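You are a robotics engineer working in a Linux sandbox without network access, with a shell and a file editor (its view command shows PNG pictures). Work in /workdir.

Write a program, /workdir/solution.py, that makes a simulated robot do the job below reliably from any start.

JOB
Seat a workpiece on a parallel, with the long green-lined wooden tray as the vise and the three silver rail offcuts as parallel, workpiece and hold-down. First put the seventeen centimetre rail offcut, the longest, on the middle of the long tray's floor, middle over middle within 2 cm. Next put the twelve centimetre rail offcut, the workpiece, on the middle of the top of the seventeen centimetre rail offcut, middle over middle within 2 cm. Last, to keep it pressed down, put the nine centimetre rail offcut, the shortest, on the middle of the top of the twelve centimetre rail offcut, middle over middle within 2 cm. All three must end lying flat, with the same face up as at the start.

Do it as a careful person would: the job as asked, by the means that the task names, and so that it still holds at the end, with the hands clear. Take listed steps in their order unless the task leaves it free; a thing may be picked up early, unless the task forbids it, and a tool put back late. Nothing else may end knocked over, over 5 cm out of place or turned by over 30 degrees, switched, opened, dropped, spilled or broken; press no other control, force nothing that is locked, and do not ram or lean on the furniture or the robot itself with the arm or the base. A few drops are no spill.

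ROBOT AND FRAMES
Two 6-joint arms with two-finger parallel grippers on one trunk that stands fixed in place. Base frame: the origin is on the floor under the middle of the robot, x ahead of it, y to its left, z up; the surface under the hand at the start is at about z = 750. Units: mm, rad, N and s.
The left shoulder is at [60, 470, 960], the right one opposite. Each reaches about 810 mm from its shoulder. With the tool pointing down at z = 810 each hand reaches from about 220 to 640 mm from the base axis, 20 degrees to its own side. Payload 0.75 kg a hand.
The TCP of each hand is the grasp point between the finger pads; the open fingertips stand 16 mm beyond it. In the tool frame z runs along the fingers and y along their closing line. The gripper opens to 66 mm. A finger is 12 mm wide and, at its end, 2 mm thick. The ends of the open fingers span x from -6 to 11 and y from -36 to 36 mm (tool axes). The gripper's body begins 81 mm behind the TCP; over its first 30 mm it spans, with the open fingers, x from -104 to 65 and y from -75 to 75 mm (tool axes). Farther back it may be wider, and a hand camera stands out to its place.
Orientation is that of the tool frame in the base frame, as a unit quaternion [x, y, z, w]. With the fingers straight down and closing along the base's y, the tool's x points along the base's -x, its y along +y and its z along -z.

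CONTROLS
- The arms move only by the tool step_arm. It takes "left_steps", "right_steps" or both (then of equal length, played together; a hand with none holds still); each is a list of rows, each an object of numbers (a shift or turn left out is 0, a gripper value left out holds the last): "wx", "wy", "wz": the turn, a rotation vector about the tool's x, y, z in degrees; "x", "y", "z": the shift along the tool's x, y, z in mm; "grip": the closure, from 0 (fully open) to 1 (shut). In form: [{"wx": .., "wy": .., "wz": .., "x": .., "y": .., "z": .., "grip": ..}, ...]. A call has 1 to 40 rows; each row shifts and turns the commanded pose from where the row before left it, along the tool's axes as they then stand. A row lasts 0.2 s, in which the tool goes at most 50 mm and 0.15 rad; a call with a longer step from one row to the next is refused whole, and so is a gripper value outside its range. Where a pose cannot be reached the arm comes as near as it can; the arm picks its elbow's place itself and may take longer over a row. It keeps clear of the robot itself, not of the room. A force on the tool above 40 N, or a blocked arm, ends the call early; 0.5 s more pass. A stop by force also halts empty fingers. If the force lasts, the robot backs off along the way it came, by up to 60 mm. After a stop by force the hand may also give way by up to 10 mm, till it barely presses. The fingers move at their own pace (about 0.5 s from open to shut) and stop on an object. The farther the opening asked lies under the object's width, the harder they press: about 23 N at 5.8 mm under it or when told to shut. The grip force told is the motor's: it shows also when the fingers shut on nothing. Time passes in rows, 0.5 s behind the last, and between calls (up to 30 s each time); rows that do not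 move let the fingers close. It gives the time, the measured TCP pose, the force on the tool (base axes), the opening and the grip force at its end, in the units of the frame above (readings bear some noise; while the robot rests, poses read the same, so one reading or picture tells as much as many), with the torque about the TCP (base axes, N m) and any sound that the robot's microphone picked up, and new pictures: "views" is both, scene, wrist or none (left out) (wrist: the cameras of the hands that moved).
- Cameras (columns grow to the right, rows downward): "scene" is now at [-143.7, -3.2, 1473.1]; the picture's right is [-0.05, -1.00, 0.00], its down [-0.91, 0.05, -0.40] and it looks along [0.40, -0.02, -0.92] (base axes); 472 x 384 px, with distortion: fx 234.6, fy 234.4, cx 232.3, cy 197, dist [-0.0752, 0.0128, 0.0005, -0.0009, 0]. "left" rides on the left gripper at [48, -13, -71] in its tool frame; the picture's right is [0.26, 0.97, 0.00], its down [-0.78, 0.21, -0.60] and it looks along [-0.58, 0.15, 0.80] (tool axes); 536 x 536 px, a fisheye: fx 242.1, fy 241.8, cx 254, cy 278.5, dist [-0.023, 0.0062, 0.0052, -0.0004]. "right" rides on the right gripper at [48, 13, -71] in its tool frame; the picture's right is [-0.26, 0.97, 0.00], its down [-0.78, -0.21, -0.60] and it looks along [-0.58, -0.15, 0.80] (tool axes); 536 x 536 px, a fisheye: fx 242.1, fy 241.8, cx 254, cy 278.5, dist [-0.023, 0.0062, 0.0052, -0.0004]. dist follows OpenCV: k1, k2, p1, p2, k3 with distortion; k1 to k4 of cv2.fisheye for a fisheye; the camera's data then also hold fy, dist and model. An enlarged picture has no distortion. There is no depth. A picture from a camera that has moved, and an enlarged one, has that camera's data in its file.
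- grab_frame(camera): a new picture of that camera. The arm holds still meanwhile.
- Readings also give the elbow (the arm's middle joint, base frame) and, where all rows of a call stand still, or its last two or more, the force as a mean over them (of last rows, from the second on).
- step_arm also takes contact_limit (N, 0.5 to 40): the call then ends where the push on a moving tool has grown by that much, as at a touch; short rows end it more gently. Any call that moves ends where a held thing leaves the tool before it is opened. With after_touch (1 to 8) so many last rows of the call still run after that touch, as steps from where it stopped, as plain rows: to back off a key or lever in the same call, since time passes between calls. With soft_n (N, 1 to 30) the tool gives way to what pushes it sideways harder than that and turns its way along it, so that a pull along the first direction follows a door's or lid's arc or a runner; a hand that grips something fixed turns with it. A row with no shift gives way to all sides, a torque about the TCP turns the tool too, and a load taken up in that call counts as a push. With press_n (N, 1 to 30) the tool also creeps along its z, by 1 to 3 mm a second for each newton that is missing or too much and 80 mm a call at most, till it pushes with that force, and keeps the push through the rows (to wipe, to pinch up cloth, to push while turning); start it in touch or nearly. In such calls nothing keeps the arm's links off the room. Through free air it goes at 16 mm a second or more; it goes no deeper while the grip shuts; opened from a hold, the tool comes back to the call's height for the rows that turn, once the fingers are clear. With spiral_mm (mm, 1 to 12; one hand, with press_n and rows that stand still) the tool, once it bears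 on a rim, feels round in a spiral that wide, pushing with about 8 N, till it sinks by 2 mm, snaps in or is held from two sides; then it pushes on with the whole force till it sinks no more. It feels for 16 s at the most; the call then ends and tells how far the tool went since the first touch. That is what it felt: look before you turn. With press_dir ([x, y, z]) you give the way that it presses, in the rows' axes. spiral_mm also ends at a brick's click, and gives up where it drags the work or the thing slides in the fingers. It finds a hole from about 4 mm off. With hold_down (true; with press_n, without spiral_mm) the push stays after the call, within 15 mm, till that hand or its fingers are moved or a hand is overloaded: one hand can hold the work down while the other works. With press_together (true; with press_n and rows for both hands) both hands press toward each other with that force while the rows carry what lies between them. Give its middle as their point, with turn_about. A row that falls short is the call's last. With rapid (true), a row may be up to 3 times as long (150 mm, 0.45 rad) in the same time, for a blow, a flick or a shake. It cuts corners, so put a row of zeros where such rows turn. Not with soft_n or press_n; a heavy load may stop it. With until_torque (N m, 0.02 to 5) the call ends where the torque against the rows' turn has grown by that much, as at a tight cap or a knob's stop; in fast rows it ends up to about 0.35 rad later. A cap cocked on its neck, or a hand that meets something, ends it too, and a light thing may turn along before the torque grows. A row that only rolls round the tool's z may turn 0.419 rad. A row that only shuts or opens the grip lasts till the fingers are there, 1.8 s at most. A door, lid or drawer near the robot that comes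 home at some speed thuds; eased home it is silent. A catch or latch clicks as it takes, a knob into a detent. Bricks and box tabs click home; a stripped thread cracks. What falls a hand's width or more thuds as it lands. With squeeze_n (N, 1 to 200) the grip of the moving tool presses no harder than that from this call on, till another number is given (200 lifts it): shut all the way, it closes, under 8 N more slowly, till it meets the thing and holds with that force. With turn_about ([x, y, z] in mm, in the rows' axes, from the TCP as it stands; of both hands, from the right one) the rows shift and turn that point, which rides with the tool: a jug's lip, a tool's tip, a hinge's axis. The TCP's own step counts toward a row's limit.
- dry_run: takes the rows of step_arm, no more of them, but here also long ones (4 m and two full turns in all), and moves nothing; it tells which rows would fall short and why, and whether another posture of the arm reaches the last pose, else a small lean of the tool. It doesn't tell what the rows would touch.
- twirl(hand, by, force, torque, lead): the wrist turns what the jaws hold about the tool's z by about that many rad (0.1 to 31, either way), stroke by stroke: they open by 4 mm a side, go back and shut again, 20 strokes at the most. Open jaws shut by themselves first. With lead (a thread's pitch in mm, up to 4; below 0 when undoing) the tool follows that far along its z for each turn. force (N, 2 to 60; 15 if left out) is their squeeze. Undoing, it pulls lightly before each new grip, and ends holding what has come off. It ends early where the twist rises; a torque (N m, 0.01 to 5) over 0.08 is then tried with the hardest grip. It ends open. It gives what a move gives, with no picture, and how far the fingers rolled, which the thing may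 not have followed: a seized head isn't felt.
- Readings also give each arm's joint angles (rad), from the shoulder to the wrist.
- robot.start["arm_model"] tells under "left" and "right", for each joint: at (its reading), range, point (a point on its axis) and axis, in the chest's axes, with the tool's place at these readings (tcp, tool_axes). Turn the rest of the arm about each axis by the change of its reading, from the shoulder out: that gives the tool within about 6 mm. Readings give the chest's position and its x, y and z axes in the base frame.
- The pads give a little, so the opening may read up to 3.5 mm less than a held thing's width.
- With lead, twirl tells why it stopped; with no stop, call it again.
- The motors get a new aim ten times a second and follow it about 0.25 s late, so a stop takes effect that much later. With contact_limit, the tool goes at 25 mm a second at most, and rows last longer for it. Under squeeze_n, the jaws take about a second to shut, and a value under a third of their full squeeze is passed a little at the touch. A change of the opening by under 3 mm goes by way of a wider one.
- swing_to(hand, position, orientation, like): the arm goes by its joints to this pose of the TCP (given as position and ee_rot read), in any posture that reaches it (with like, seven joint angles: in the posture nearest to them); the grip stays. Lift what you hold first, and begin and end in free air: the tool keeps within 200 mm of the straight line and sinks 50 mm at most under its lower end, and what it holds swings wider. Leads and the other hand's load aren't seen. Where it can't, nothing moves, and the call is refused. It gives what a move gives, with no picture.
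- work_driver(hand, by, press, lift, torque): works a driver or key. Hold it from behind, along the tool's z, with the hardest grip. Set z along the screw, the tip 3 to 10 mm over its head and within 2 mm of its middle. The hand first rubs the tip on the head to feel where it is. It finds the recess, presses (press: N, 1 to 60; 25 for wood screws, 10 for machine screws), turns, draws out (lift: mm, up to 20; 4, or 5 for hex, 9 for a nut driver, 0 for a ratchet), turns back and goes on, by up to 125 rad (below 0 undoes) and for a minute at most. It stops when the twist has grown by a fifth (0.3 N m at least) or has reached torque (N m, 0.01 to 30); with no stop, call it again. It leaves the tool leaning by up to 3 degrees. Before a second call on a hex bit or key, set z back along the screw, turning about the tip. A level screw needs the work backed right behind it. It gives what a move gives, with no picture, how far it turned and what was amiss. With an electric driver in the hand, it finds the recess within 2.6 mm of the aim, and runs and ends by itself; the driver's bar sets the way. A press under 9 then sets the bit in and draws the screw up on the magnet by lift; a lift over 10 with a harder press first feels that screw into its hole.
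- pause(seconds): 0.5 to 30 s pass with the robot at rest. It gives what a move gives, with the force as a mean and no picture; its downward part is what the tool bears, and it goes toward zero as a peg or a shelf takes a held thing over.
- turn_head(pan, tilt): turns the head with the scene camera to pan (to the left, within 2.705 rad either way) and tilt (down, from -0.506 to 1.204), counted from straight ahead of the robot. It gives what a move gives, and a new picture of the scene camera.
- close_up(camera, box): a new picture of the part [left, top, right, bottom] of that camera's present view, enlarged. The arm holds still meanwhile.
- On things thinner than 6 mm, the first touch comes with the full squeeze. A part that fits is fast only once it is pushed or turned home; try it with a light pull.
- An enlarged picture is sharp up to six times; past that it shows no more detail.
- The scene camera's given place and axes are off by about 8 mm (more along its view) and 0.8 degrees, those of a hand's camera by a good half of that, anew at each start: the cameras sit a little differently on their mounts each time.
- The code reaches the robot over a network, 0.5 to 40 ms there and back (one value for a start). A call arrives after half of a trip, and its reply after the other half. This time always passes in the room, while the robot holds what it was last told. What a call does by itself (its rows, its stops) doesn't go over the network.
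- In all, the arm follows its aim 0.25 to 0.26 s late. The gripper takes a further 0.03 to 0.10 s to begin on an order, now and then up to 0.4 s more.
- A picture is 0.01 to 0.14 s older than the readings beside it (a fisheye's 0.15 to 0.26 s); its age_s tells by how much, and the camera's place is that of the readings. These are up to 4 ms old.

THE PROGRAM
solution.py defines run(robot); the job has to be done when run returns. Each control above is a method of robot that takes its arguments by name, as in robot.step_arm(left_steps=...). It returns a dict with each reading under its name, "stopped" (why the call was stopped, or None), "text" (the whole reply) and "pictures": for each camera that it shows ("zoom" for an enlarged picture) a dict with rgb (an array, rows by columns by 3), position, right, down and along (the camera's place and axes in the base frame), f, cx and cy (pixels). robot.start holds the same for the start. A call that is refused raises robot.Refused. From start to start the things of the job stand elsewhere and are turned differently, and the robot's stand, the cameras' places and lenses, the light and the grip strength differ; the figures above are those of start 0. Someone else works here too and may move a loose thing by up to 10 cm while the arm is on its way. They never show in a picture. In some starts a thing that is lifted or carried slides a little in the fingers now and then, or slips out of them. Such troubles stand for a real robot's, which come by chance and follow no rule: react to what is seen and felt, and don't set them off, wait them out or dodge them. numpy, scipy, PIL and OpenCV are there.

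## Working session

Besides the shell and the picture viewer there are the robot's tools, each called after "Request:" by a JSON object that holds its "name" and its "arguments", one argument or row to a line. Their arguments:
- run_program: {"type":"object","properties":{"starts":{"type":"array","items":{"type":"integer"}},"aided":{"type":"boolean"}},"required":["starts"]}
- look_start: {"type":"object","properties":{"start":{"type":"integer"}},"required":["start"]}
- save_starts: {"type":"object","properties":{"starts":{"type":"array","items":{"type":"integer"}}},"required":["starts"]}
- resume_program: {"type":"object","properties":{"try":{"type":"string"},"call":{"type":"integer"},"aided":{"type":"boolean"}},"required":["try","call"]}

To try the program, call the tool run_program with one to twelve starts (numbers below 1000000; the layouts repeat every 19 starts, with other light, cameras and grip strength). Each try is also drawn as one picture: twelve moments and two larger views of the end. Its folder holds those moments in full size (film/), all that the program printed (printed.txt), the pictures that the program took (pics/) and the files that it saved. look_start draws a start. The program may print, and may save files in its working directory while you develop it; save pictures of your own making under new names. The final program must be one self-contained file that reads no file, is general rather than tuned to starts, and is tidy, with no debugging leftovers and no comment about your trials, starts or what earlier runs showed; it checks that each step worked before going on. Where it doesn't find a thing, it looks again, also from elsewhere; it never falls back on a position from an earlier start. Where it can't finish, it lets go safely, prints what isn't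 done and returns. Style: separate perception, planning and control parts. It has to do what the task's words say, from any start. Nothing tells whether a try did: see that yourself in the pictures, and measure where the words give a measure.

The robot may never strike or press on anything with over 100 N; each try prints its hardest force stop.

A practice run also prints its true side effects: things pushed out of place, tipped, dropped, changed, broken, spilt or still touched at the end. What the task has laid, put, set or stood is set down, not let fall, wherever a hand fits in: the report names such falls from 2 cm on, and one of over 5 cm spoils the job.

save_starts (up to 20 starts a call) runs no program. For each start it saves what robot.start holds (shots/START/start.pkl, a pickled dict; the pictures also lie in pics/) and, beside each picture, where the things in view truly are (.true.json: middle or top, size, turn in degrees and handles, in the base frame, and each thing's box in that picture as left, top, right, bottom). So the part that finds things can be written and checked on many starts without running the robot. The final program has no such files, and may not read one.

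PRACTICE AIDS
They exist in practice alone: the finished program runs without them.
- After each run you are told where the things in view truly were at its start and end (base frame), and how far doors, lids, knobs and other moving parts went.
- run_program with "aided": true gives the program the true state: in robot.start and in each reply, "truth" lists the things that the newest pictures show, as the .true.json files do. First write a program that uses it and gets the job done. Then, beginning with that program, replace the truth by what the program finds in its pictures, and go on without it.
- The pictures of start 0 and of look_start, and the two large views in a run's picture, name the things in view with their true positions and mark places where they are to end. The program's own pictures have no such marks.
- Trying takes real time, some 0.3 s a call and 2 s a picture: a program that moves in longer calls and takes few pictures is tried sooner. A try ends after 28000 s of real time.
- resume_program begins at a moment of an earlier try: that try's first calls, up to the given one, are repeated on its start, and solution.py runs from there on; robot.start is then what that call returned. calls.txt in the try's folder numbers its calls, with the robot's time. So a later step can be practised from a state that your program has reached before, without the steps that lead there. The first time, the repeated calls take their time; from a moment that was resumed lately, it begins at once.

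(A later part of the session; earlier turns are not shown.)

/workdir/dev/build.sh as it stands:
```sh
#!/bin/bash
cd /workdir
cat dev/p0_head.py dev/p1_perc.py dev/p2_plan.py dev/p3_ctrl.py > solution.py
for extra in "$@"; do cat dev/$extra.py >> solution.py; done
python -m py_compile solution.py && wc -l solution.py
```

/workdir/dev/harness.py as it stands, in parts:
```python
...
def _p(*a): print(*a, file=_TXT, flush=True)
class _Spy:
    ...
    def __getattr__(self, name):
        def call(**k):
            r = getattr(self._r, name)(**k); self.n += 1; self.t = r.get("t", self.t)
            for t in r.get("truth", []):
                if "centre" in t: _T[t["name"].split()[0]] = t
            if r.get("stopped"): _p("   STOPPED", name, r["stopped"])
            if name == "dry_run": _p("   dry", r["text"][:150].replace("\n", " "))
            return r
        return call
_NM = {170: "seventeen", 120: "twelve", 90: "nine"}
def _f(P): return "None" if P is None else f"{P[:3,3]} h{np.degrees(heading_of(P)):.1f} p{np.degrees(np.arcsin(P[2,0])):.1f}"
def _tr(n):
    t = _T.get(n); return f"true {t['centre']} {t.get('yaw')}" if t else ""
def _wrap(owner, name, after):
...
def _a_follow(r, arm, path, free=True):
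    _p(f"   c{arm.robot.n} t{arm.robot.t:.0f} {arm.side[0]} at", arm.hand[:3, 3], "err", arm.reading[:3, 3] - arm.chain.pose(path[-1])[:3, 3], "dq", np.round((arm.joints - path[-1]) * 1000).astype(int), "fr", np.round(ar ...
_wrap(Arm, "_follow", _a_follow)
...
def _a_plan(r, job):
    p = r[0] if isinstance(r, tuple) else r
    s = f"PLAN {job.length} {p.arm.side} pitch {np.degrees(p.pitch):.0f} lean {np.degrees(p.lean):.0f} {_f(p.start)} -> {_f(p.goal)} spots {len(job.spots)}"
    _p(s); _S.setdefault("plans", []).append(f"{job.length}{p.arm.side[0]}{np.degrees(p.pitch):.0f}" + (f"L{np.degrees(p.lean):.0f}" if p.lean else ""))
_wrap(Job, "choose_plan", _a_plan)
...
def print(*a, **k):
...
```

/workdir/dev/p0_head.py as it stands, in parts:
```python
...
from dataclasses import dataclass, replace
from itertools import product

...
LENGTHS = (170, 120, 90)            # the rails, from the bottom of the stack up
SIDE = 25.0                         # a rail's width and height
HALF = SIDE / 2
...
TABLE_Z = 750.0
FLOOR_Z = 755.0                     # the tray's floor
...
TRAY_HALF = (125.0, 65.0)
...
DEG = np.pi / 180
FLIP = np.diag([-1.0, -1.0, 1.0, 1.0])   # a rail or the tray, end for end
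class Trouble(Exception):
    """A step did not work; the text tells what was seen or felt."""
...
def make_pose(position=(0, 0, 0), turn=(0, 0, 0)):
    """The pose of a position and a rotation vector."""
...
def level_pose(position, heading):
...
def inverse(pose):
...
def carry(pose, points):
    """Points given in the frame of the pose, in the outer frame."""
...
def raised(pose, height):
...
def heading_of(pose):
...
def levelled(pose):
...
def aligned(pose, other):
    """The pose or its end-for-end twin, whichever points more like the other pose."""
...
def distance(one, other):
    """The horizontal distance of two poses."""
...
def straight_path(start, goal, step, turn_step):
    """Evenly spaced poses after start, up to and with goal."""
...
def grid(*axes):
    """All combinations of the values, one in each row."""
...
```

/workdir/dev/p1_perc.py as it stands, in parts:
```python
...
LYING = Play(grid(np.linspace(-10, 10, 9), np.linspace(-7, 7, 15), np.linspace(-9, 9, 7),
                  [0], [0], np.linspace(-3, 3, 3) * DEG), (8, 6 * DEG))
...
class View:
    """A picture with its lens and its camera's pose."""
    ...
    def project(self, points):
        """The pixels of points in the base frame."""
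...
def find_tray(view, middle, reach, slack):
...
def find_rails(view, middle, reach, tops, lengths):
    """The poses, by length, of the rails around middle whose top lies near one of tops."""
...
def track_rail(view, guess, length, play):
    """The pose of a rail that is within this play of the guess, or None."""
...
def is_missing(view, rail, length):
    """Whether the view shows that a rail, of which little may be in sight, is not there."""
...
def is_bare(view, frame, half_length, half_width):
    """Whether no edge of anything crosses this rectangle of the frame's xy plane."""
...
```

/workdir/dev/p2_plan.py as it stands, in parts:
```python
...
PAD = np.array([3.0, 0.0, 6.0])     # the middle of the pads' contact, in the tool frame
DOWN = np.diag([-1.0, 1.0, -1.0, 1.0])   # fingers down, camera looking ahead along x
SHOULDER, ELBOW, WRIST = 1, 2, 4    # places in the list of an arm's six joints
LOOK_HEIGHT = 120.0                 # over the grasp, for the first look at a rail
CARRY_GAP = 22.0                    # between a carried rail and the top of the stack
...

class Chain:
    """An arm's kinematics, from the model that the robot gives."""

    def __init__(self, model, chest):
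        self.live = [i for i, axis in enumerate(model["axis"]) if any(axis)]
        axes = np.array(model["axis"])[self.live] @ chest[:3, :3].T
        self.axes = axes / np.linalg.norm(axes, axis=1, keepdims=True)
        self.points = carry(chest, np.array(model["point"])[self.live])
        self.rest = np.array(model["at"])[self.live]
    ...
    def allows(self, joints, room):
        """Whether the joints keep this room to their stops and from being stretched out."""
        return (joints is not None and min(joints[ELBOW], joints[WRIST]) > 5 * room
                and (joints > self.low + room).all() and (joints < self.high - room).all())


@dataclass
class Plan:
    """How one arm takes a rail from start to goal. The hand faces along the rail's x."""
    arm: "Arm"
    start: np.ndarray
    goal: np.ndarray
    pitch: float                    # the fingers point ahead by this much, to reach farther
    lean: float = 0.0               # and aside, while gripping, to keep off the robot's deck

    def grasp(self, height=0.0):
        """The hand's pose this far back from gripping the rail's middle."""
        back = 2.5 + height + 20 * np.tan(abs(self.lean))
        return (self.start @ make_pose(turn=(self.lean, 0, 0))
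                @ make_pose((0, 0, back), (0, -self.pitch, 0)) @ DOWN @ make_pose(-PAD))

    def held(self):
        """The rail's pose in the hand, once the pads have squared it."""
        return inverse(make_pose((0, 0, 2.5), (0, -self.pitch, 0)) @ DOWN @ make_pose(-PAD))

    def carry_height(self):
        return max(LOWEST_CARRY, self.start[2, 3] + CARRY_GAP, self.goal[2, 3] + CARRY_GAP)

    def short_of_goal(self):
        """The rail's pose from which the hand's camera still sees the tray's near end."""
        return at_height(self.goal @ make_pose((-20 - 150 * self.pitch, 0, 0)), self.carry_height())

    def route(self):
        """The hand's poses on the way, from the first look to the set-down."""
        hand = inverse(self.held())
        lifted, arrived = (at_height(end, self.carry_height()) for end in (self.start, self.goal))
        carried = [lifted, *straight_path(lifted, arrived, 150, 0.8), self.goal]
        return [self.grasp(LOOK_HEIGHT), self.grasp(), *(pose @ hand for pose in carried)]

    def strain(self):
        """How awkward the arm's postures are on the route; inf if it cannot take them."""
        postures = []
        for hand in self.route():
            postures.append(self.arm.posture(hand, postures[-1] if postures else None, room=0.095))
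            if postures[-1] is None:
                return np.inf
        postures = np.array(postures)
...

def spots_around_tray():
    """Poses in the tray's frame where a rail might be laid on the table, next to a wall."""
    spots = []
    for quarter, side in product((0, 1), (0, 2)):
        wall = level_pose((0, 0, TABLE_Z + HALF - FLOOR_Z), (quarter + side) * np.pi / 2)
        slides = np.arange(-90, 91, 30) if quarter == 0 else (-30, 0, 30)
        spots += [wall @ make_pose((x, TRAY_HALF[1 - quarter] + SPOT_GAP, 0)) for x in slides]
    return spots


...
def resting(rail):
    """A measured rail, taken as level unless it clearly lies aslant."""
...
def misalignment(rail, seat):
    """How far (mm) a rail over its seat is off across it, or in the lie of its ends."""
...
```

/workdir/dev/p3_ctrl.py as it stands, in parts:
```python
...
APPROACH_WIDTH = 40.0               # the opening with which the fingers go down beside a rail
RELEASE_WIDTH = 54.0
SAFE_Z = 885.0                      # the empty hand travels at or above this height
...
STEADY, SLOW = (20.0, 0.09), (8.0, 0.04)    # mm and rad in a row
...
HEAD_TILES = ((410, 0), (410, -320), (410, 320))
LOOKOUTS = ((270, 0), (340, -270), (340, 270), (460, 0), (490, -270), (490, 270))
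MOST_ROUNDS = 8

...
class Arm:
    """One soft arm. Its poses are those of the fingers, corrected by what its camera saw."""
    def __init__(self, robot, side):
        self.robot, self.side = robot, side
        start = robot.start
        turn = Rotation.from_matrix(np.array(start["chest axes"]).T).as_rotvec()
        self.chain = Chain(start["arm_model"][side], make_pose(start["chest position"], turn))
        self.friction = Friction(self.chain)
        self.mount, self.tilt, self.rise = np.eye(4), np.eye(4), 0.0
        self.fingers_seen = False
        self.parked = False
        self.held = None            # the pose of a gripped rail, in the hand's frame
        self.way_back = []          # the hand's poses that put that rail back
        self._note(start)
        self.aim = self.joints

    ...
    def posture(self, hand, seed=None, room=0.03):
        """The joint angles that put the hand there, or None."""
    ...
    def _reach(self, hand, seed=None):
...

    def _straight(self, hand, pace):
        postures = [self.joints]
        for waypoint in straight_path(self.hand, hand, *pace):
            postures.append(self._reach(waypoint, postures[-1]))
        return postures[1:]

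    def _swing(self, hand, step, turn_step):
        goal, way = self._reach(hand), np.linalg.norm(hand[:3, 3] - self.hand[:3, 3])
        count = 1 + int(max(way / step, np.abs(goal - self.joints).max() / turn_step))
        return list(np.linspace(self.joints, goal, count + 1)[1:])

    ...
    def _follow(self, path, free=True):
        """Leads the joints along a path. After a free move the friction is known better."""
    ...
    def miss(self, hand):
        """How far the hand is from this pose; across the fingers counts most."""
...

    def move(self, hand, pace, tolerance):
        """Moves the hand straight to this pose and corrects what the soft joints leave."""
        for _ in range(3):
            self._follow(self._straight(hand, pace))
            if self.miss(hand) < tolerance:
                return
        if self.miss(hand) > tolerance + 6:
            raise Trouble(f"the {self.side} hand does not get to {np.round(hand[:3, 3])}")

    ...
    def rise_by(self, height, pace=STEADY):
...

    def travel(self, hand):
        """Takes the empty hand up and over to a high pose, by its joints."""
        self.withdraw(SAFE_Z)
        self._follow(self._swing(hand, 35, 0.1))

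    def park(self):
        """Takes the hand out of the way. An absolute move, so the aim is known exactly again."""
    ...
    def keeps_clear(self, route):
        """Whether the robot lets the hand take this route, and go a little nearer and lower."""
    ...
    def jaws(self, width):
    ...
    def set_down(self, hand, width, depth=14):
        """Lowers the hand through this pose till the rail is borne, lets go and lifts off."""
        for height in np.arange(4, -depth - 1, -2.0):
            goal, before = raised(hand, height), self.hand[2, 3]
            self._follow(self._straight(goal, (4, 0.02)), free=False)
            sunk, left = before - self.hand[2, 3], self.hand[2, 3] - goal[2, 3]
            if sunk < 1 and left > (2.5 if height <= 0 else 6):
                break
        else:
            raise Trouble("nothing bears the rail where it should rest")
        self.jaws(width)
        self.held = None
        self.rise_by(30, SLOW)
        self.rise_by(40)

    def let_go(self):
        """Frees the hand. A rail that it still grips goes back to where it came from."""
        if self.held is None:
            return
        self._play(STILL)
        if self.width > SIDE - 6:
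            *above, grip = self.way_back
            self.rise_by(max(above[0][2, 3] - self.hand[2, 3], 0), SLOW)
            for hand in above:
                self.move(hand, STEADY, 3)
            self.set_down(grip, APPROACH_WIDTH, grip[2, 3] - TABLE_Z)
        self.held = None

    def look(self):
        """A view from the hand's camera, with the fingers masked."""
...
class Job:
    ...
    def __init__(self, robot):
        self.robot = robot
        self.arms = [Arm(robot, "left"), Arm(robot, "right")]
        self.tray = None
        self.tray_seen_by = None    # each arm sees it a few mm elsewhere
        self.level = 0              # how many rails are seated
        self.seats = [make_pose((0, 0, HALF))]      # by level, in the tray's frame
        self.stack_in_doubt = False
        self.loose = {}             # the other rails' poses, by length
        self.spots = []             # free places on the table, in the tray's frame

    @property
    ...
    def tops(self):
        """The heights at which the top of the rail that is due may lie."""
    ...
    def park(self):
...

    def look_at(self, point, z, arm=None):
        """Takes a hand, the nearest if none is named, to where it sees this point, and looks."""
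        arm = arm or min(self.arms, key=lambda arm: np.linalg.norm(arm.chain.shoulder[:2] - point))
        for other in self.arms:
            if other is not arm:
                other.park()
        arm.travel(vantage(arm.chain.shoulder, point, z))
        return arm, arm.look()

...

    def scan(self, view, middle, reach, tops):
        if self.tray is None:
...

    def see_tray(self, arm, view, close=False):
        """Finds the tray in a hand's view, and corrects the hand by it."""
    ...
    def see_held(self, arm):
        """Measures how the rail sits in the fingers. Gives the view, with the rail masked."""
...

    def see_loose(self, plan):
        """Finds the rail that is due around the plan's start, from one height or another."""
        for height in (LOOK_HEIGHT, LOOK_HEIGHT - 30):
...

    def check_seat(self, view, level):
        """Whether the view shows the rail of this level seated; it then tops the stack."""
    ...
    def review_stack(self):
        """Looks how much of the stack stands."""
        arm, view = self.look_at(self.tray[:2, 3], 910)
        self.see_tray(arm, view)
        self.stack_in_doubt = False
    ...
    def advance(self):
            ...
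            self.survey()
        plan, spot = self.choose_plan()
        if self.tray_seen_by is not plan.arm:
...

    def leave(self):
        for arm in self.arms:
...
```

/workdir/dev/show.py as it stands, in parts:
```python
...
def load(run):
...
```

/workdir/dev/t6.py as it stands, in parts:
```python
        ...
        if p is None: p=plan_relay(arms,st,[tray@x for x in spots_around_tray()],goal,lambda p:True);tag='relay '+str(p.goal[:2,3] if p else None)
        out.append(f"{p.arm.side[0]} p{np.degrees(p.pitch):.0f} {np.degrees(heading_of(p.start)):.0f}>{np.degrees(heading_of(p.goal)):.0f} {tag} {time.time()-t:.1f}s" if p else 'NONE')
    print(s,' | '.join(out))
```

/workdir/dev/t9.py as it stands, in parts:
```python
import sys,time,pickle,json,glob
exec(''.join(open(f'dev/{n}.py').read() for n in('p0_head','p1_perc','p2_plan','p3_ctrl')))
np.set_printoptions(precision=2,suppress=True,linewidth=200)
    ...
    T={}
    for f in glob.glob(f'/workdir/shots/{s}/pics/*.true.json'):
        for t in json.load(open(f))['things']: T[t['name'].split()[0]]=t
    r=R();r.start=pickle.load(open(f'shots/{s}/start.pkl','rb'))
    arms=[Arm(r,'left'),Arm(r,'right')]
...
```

View /workdir/dev/a.png

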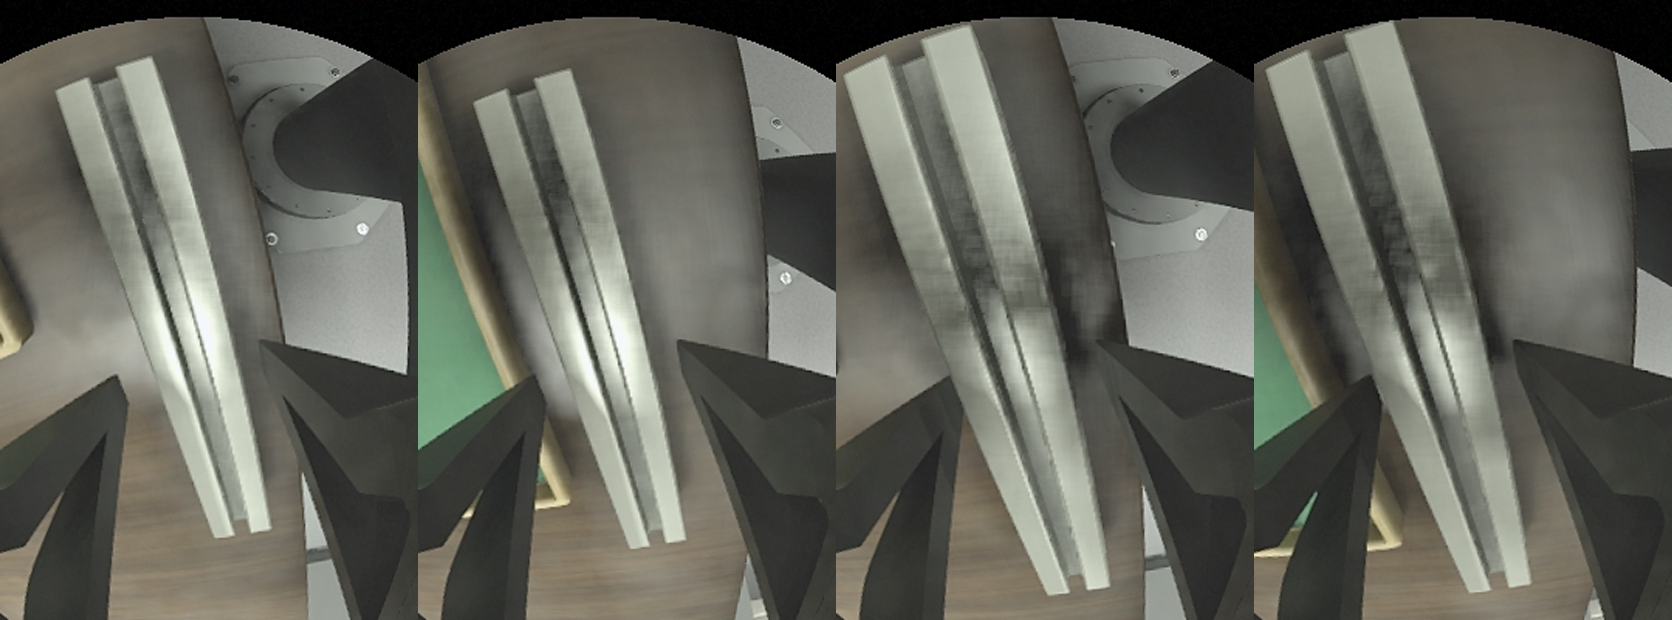

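```bash
cd /workdir/dev && python - <<'EOF'
s=open('p2_plan.py').read()
def rep(a,b):
    global s
    assert s.count(a)==1,(s.count(a),a)
    s=s.replace(a,b)
a=s.index('LOOK_HEIGHT');b=s.index('class Chain')
s=s[:a]+'''ROOM = 0.095                        # that a plan leaves to the joints' stops
PITCHES = np.arange(0, 31, 5) * DEG
LEANS = np.arange(10, 31, 5) * DEG
APPROACH = 110.0                    # the hand comes and goes along its fingers for so long
CARRY_GAP = 22.0                    # between a carried rail and the top of the stack
HOVER_GAP = 11.0                    # under a rail that is being lined up with its seat
LOWEST_CARRY = TABLE_Z + 42 + HALF  # clears the small things on the table
SPOT_GAP = 40.0                     # from the tray's wall to a rail that is laid aside


'''+s[b:]
rep('''        return (joints is not None and min(joints[ELBOW], joints[WRIST]) > 5 * room
''','''        return (joints is not None and min(joints[ELBOW] - 0.3, joints[WRIST]) > 5 * room
''')
a=s.index('@dataclass\nclass Plan');b=s.index('def spots_around_tray')
s=s[:a]+'''@dataclass
class Plan:
    """How one arm moves a rail from start to goal. The hand faces along the rail's x."""
    arm: "Arm"
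    start: np.ndarray
    goal: np.ndarray
    seat: np.ndarray                # where the rail belongs in the end; the goal may be a stop
    pitch: float                    # the fingers point ahead by this much, to reach farther
    lean: float = 0.0               # and aside, to pull a rail out from under the robot's deck

    @property
    def to_seat(self):
        return distance(self.goal, self.seat) < 1

    def hand(self, rail, back=0.0):
        """The hand's pose that grips this rail's middle, or one so far back from it."""
        grip = make_pose((0, 0, 2.5 + 14 * np.tan(abs(self.lean))), (0, -self.pitch, 0))
        return rail @ make_pose(turn=(self.lean, 0, 0)) @ grip @ DOWN @ make_pose(-PAD - (0, 0, back))

    def aloft(self, rail):
        """The pose at carrying height over this one."""
        highest = max(self.start[2, 3], self.seat[2, 3])
        return at_height(rail, max(LOWEST_CARRY, highest + CARRY_GAP))

    def way(self):
        """The carried rail's poses, up to one from which the camera sees the tray's near end.

        A rail that slips and lands along an edge rolls onto another face. So it crosses the
        rim at an angle, and it comes over the stack lengthwise.
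        """
        stops = [self.goal @ make_pose((-20 - 150 * self.pitch, 0, 0))] if self.to_seat else []
        if stops and self.seat[2, 3] > FLOOR_Z + SIDE and distance(self.start, self.seat) > 40:
            stops.insert(0, self.goal @ make_pose((-TRAY_HALF[0] - 25, 0, 0)))
        stops = stops or [self.goal]
        stops = [self.start, *across_rim(self.start, stops[0], self.seat), *stops]
        return [self.aloft(rail) for rail in stops]

    def route(self):
        """The hand's poses, from the approach to the retreat."""
        rails = [] if self.lean else [*self.way(), self.aloft(self.goal)]
        return [self.hand(self.start, APPROACH), *map(self.hand, [self.start, *rails, self.goal]),
                self.hand(self.goal, APPROACH)]

    def strain(self):
        """How awkward the arm's postures are on the route; inf if it cannot take them."""
        postures = []
        for hand in self.route():
            postures.append(self.arm.posture(hand, postures[-1] if postures else None, ROOM))
            if postures[-1] is None:
                return np.inf
        postures = np.array(postures)
        if np.abs(np.diff(postures, axis=0)).max() > 0.9 * np.pi:
            return np.inf
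        roll = postures[:, -1]
        return (6 * self.pitch + 1 / postures[:, ELBOW].min()
                + 0.15 * np.abs(roll).max() + 0.2 * np.abs(np.diff(roll)).sum())


def at_height(pose, z):
    return level_pose((*pose[:2, 3], z), heading_of(pose))


def across_rim(start, goal, tray):
    """The pose, if one is needed, that turns a rail across the rim where its way leads in."""
    for pose in straight_path(levelled(start), goal, 4, 1):
        local = inverse(tray) @ pose
        inside = TRAY_HALF - np.abs(local[:2, 3])
        if inside.min() > 12:
            break
        if inside.min() > 4:
            wall = inside.argmin()
            nose_in = -np.sign(local[wall, 3] * local[wall, 1])
            lacking = 35 * DEG - np.arcsin(-np.sign(local[wall, 3]) * local[wall, 0])
            return [pose @ level_pose((0, 0, 0), nose_in * lacking)] if 0 < lacking < 1.1 else []
    return []


def vantage(arm, point, height):
    """A hand pose from which the camera sees this point of the table, clear of the fingers."""
    way = np.asarray(point) - arm.chain.shoulder[:2]
    facing = level_pose((*point, TABLE_Z), np.arctan2(way[1], way[0]))
    for pitch in np.arange(0, 51, 5) * DEG:
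        hand = facing @ make_pose(turn=(0, -pitch, 0)) @ make_pose((38, 0, height)) @ DOWN
        if arm.posture(hand, room=ROOM) is not None:
            return hand
    raise Trouble(f"the {arm.side} hand cannot look at {np.round(point)}")


def transfers(arms, start, goal, seat):
    """The ways, easiest first, in which these arms can carry a rail from start to goal."""
    plans = []
    for arm, first, last in product(arms, (start, start @ FLIP), (goal, goal @ FLIP)):
        pitched = (Plan(arm, first, last, seat, pitch) for pitch in PITCHES)
        plans += islice((plan for plan in pitched if plan.strain() < np.inf), 1)
    return sorted(plans, key=Plan.strain)


def relays(arm, arms, start, spots, seat):
    """The ways, easiest first, to those spots from which one of the arms can reach the seat."""
    pairs = []
    for spot in spots:
        there = transfers([arm], start, spot, seat)[:1]
        pairs += product(there, transfers(arms, spot, seat, seat)[:1] if there else [])
    return [there for there, onward in sorted(pairs, key=lambda pair: sum(map(Plan.strain, pair)))]


def pull_out(plan, is_clear):
    """A leaning grip that draws the rail sideways till the plan can work, or None."""
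    away = np.sign(plan.start[0, 1])
    for shift in range(6, 40, 4):
        if is_clear(replace(plan, start=plan.start @ make_pose((0, away * shift, 0)))):
            goal = plan.start @ make_pose((0, away * (shift + 3), 0))
            pulls = (replace(plan, goal=goal, lean=-away * lean) for lean in LEANS)
            return next(filter(is_clear, pulls), None)
    return None


def first_workable(plans, is_clear):
    """The first plan that keeps clear of the robot, else a pull that prepares one, else None."""
    pulls = (pull_out(plan, is_clear) for plan in plans[:2])
    return next(filter(is_clear, plans[:4]), None) or next(filter(None, pulls), None)


'''+s[b:]
open('p2_plan.py','w').write(s)

s=open('p0_head.py').read()
rep('from itertools import product','from itertools import islice, product')
open('p0_head.py','w').write(s)

s=open('p3_ctrl.py').read()
a=s.index('    def _straight(');b=s.index('    def _swing(')
s=s[:a]+'''    def _straight(self, hands, pace):
        postures = [self.joints]
        for start, goal in zip([self.hand, *hands], hands):
            for waypoint in straight_path(start, goal, *pace):
                postures.append(self._reach(waypoint, postures[-1]))
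        return postures[1:]

'''+s[b:]
a=s.index('    def move(');b=s.index('    def travel(')
s=s[:a]+'''    def move(self, hand, pace, tolerance, via=()):
        """Moves the hand straight to this pose and corrects what the soft joints leave."""
        for hands in ([*via, hand], [hand], [hand]):
            self._follow(self._straight(hands, pace))
            if self.miss(hand) < tolerance:
                return
        if self.miss(hand) > tolerance + 6:
            raise Trouble(f"the {self.side} hand does not get to {np.round(hand[:3, 3])}")

    def bring(self, rail, pace, tolerance, via=()):
        """Moves the gripped rail to this pose."""
        hand = inverse(self.held)
        self.move(rail @ hand, pace, tolerance, [pose @ hand for pose in via])

    def shift(self, hand, pace):
        """Moves the hand straight to about this pose, which may begin or end in touch."""
        self._follow(self._straight([hand], pace), free=False)

    def withdraw(self, z, pace=STEADY):
        """Backs the hand off along its fingers to this height, or as far as the arm reaches."""
        for height in np.arange(z - self.hand[2, 3], 10, -10):
            goal = self.hand @ make_pose((0, 0, height / self.hand[2, 2]))
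            if self.posture(goal, self.joints) is not None:
                self.shift(goal, pace)
                return

'''+s[b:]
rep('''        self.withdraw(SAFE_Z)
        self._follow(self._swing''','''        self.withdraw(SAFE_Z)
        self._follow(self._swing''')
rep('''            self._follow(self._straight(goal, (4, 0.02)), free=False)
''','''            self.shift(goal, (4, 0.02))
''')
rep('''        self.jaws(width)
        self.held = None
        self.rise_by(30, SLOW)
        self.rise_by(40)
''','''        self.release(width)

    def release(self, width):
        self.jaws(width)
        self.held = None
        self.withdraw(self.hand[2, 3] + 30, SLOW)
        self.withdraw(self.hand[2, 3] + 40)
''')
rep('''            *above, grip = self.way_back
            self.rise_by(max(above[0][2, 3] - self.hand[2, 3], 0), SLOW)
            for hand in above:
                self.move(hand, STEADY, 3)
''','''            lifted, grip = self.way_back
            self.shift(raised(self.hand, max(lifted[2, 3] - self.hand[2, 3], 0)), SLOW)
            self.move(lifted, STEADY, 3)
            self.move(raised(grip, 2 * HOVER_GAP), SLOW, 2)
''')
rep('''        self.way_back = []          # the hand's poses that put that rail back''','''        self.way_back = None        # the hand's poses over, and at, the place where it lay''')
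rep('''        self.spots = []             # free places on the table, in the tray's frame
''','''        self.balked = None          # the arm that found no way to move the rail that is due
''')
a=s.index('    def look_at(');b=s.index('    def scan(')
s=s[:a]+'''    def nearest(self, point):
        """The arms, the one whose shoulder is nearer to this point first."""
        return sorted(self.arms, key=lambda arm: np.linalg.norm(arm.chain.shoulder[:2] - point))

    # -- finding things

    def hand_view(self, arm, point, height=180):
        for other in self.arms:
            if other is not arm:
                other.park()
        arm.travel(vantage(arm, point, height))
        return arm.look()

    def head_views(self):
        """Enlarged views around each of HEAD_TILES."""
        self.park()
        whole = View(self.robot.turn_head(pan=0.0, tilt=0.95)["pictures"]["scene"])
        for x, y in HEAD_TILES:
            corners = whole.project(grid((x - 240, x + 240), (y - 240, y + 240), [TABLE_Z]))
            corners = np.clip(corners, 0, whole.light.shape[::-1])
            box = [int(value) for value in (*corners.min(axis=0), *corners.max(axis=0))]
            yield View(self.robot.close_up(camera="scene", box=box)["pictures"]["zoom"])

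    def survey(self):
        """Finds the tray and the loose rails with the head, and what is missing with the hands."""
        self.tray, self.tray_seen_by, self.loose = None, None, {}
        for point, view in zip(HEAD_TILES, self.head_views()):
            self.scan(view, point, 260, self.tops()[:1])
        for point in LOOKOUTS:
            if self.tray is None or self.length not in self.loose:
                self.scan(self.hand_view(self.nearest(point)[0], point, 240), point, 200, self.tops())
        if self.tray is None:
            raise Trouble("the tray is nowhere to be seen")
        if self.length not in self.loose:
            self.stack_in_doubt = True
            raise Trouble(f"the {self.length} mm rail is nowhere to be seen")

    def free_spots(self):
        """The places next to the tray where the head sees room for the rail that is due."""
        views = list(self.head_views())
        trays = (find_tray(view, self.tray[:2, 3], 200, (10, 0.3 * DEG)) for view in views)
        tray = next((aligned(tray, self.tray) for tray in trays if tray is not None), None)
        if tray is None:
            self.tray = None
            raise Trouble("the tray is not where it was")
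        return [self.tray @ spot for spot in spots_around_tray() if any(
            is_bare(view, raised(tray @ spot, -HALF), self.length / 2 + 12, SPOT_GAP - 12)
            for view in views)]

'''+s[b:]
a=s.index('    def see_loose(');b=s.index('    def check_seat(')
s=s[:a]+'''    def see_loose(self, arm):
        """Takes a close look at the rail that is due, from one height or another."""
        point = self.loose.pop(self.length)[:2, 3]
        for height in (180, 240):
            view = self.hand_view(arm, point, height)
            found = find_rails(view, point, 170, self.tops(), [self.length])
            if found:
                self.loose[self.length] = resting(found[self.length])
                return
        raise Trouble("the rail is not where it was")

    def follow_rail(self, plan):
        """Looks again at the rail under the hand."""
        view, point = plan.arm.look(), plan.start[:2, 3]
        rail = track_rail(view, plan.start, self.length, LYING)
        if rail is None:
            rail = find_rails(view, point, 120, self.tops(), [self.length]).get(self.length)
        if rail is None or distance(rail, plan.start) > 25:
            raise Trouble("the rail is no longer under the hand")
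        plan.start = aligned(resting(rail), plan.start)

'''+s[b:]
rep('''        arm, view = self.look_at(self.tray[:2, 3], 910)
''','''        arm = self.nearest(self.tray[:2, 3])[0]
        view = self.hand_view(arm, self.tray[:2, 3])
''')
a=s.index('        plan, spot = self.choose_plan()');b=s.index('    def leave(')
s=s[:a]+'''        plan = self.choose_plan()
        spot = inverse(self.tray) @ plan.goal
        if plan.lean:
            self.pull(plan)
        elif plan.to_seat:
            self.lift(plan)
            self.put_on_stack(plan)
        else:
            self.lift(plan)
            self.put_aside(plan, spot)

    def choose_plan(self):
        """Plans the way of the rail that is due: to its seat, or to a spot for the other arm."""
        def ends():
            start = self.loose[self.length]
            low = max(TABLE_Z + HALF - start[2, 3], 0)
            return raised(start, low), self.tray @ self.seats[self.level]

        start, seat = ends()
        arms = [arm for arm in self.nearest(start[:2, 3]) if arm is not self.balked]
        arm = next((plan.arm for plan in transfers(arms, start, seat, seat)), arms[0])
        if self.tray_seen_by is not arm:
            self.see_tray(arm, self.hand_view(arm, self.tray[:2, 3]))
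        self.see_loose(arm)
        start, seat = ends()
        plan = first_workable(transfers([arm], start, seat, seat), self.is_clear)
        if plan is None:
            plans = relays(arm, self.arms, start, self.free_spots(), seat)
            plan = first_workable(plans, self.is_clear)
        self.balked = None if plan else arm
        if plan is None:
            raise Trouble(f"the {arm.side} arm has no way to move the rail")
        return plan

    @staticmethod
    def is_clear(plan):
        return plan.strain() < np.inf and plan.arm.keeps_clear(plan.route())

    def grip(self, plan):
        """Steers the fingers around the middle of the rail that is due, and shuts them."""
        arm = plan.arm
        del self.loose[self.length]
        arm.travel(plan.hand(plan.start, APPROACH))
        for back, tolerance in ((55, 8.0), (28, 1.4 if plan.lean else 2.0)):
            for _ in range(4):
                arm.move(plan.hand(plan.start, back), STEADY, 0.75 * tolerance)
                self.follow_rail(plan)
                if arm.miss(plan.hand(plan.start, back)) < tolerance:
                    break
        arm.move(plan.hand(plan.start), SLOW, 2.0)
        self.follow_rail(plan)
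        if arm.miss(plan.hand(plan.start)) > 4.5:
            raise Trouble("the fingers are not around the rail's middle")
        arm.jaws(0)
        if not SIDE - 4 < arm.width < SIDE * (1 + abs(plan.lean)) + 4:
            width = arm.width
            arm.release(APPROACH_WIDTH)
            raise Trouble(f"the fingers shut to {width:.0f} mm, which is not the rail")

    def pull(self, plan):
        """Draws the rail along the table, to where the hand can stand upright over it."""
        arm, way = plan.arm, plan.goal[:3, 3] - plan.start[:3, 3]
        self.grip(plan)
        try:
            arm.move(make_pose(way + (0, 0, 2)) @ arm.hand, SLOW, 2.0)
        finally:
            arm.release(APPROACH_WIDTH)
        self.loose[self.length] = plan.goal

    def lift(self, plan):
        arm = plan.arm
        self.grip(plan)
        arm.held = inverse(arm.hand) @ plan.start
        arm.way_back = plan.aloft(plan.start) @ inverse(arm.held), arm.hand
        self.stack_in_doubt = True
        arm.shift(raised(arm.hand, 20), SLOW)
        arm.bring(plan.aloft(plan.start), STEADY, 5)
        self.see_held(arm)

    def carry_over(self, plan, place):
        """Carries the rail over this place in the tray's frame, wherever the tray now stands."""
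        arm, (_, *via, last) = plan.arm, plan.way()
        arm.bring(last, STEADY, 6, via)
        self.see_tray(arm, self.see_held(arm))
        arm.bring(plan.aloft(aligned(self.tray @ place, plan.goal)), STEADY, 4)

    def put_on_stack(self, plan):
        arm, seat = plan.arm, self.seats[self.level]

        def goal():
            return aligned(self.tray @ seat, plan.goal)

        self.carry_over(plan, seat)
        for _ in range(5):
            arm.bring(raised(goal(), HOVER_GAP), SLOW, 1.5)
            view = self.see_held(arm)
            self.see_tray(arm, view, close=True)
            if misalignment(arm.rail, goal()) < 2:
                break
        if misalignment(arm.rail, goal()) > 4:
            raise Trouble("the rail does not come to rest over its seat")
        if self.level and is_missing(view, raised(goal(), -SIDE), LENGTHS[self.level - 1]):
            raise Trouble("the rail below has left its seat")
        arm.set_down(goal() @ inverse(arm.held), RELEASE_WIDTH)
        view = arm.look()
        self.see_tray(arm, view)
        if not self.check_seat(view, self.level):
            raise Trouble(f"the {self.length} mm rail is not on its seat")

    def put_aside(self, plan, spot):
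        self.carry_over(plan, spot)
        arm, goal = plan.arm, aligned(self.tray @ spot, plan.goal)
        arm.bring(raised(goal, HOVER_GAP), SLOW, 2)
        arm.set_down(goal @ inverse(arm.held), APPROACH_WIDTH)
        self.loose[self.length], self.stack_in_doubt = goal, False

'''+s[b:]
rep("MOST_ROUNDS = 8","MOST_ROUNDS = 9")
open('p3_ctrl.py','w').write(s)

s=open('harness.py').read()
rep('''f"true {t['centre']} {t.get('yaw')}"''','''f"true {t['centre']} {t.get('yaw')}" + (f" TILT{t['tilt']}" if t.get("tilt") else "")''')
rep('''            if r.get("stopped")''','''            for sd in ("left", "right"):
                if sd + "_wrist_force" in r: _S[sd] = float(np.linalg.norm(r[sd + "_wrist_force"]))
            if r.get("stopped")''')
rep('''f"w{arm.width}", ""''','''f"w{arm.width} el{arm.joints[2]:.2f} F{_S[arm.side]:.0f}", ""''')
rep(''' spots {len(job.spots)}"''','''"''')
rep('''+ (f"L{np.degrees(p.lean):.0f}" if p.lean else "")''','''+ (f"L{np.degrees(p.lean):.0f}" if p.lean else "" if p.to_seat else "relay")''')
rep('''_p("   dry", r["text"][:150]''','''_p("   dry", r["text"][:110]''')
open('harness.py','w').write(s)
EOF
cd /workdir; dev/build.sh harness; cat > dev/t8.py <<'EOF'
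import sys,time,pickle,json,glob
exec(''.join(open(f'dev/{n}.py').read() for n in('p0_head','p1_perc','p2_plan','p3_ctrl')))
np.set_printoptions(precision=0,suppress=True,linewidth=200)
class R: pass
ims=[]
for s in range(19):
    T={}
    for f in glob.glob(f'/workdir/shots/{s}/pics/*.true.json'):
        for t in json.load(open(f))['things']: T[t['name']]=t
    K={k.split()[0]:v for k,v in T.items()}
    r=R();r.start=pickle.load(open(f'shots/{s}/start.pkl','rb'))
    arms=[Arm(r,'left'),Arm(r,'right')]
    tray=level_pose((*K['capture']['centre'][:2],755),(K['capture']['yaw']+90)*DEG)
    im=np.full((300,560,3),255,np.uint8)
    def px(p): return np.column_stack([280-p[:,1]/2,380-p[:,0]/2]).astype(np.int32)
    def box(P,a,b,col,th=1): cv2.polylines(im,[px(carry(P,[(-a,-b,0),(a,-b,0),(a,b,0),(-a,b,0)]))],True,col,th)
    out=[]
    for lv,n in enumerate(('seventeen','twelve','nine')):
        st=level_pose((*K[n]['centre'][:2],762.5),(K[n]['yaw']+90)*DEG);goal=raised(tray,12.5+25*lv)
        t=time.time();ps=transfers(arms,st,goal,goal)[:1]
        if not ps:
            arm=min(arms,key=lambda a:np.linalg.norm(a.chain.shoulder[:2]-st[:2,3]))
            ps=relays(arm,arms,st,[tray@x for x in spots_around_tray()],goal)[:1]
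            if ps: ps+=transfers(arms,ps[0].goal,goal,goal)[:1]
        out.append(' + '.join(f"{p.arm.side[0]} p{np.degrees(p.pitch):.0f} {np.degrees(heading_of(p.start)):.0f}>{np.degrees(heading_of(p.goal)):.0f}" for p in ps)+f' {time.time()-t:.1f}s')
        for p in ps:
            W=p.way()+[p.goal]
            for A,B in zip(W,W[1:]):
                for P in straight_path(A,B,25,.2): box(P,LENGTHS[lv]/2,12.5,[(200,200,200),(255,180,180),(200,160,255)][lv])
        box(st,LENGTHS[lv]/2,12.5,(255,0,0),2)
    print(s,' | '.join(out))
    box(tray,125,65,(0,150,0),2)
    for k,t in T.items():
        if k.split()[0] not in('capture','seventeen','twelve','nine') and 'size' in t and 'centre' in t:
            box(level_pose(t['centre'],t.get('yaw',0)*DEG),t['size'][0]/2,t['size'][1]/2,(0,0,255) if t['size'][2]>45 else (0,200,255),2)
    cv2.putText(im,str(s),(5,20),0,.7,(0,0,0),2);cv2.rectangle(im,(0,0),(559,299),(0,0,0))
    ims.append(im)
ims.append(np.full_like(im,255))
cv2.imwrite('dev/a.png',cv2.resize(np.vstack([np.hstack(ims[i:i+4]) for i in range(0,20,4)]),None,fx=.75,fy=.75,interpolation=cv2.INTER_AREA))
EOF
python dev/t8.py
```

```text
1399 solution.py
0 r p5 90>93 0.2s | r p0 0>93 0.1s | l p15 180>-87 0.2s
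1 r p0 90>90 0.1s | r p0 0>90 0.1s | l p5 0>-90 0.1s
2 r p20 90>88 0.2s | r p20 180>88 0.1s | l p0 0>-92 + r p20 88>88 3.0s
3 r p0 90>84 0.1s | r p0 0>84 0.1s | l p0 0>-96 + r p0 84>84 3.9s
4 r p0 90>90 0.1s | r p5 180>90 0.1s | l p15 180>-90 0.1s
5 r p0 90>94 0.1s | r p5 180>94 0.1s | l p10 180>-86 0.1s
6 r p0 90>95 0.1s | r p0 0>95 0.1s | l p0 0>-85 + r p0 95>95 3.6s
7 l p10 -90>-92 0.1s | r p10 0>88 0.1s | l p10 0>-92 0.1s
8 r p0 90>96 0.1s | r p0 0>96 0.1s | l p15 180>-84 0.2s
9 r p5 90>89 0.2s | r p5 0>89 0.1s | l p25 180>-91 0.2s
10 l p5 -90>-93 0.1s | r p0 0>87 + l p5 -93>-93 3.7s | l p5 180>-93 0.1s
11 r p5 90>107 0.1s | r p0 0>107 0.1s | l p10 180>-73 0.1s
12 r p5 90>95 0.2s | r p5 180>95 0.1s | l p25 0>-85 0.1s
13 l p15 -90>-86 0.1s | r p20 180>94 0.2s | l p10 180>-86 0.1s
14 l p15 -90>-94 0.2s | r p15 180>86 0.2s | l p0 0>-94 0.1s
15 l p0 -90>-97 0.1s | r p10 0>83 0.1s | l p0 0>-97 0.1s
16 r p0 90>90 0.1s | r p5 180>90 0.1s | l p10 0>-90 0.1s
17 r p5 90>90 0.1s | r p5 0>90 0.1s | l p5 0>-90 0.1s
18 l p25 -90>-90 0.1s | r p0 0>90 + l p25 -90>-90 2.5s | l p30 180>-90 0.2s
```

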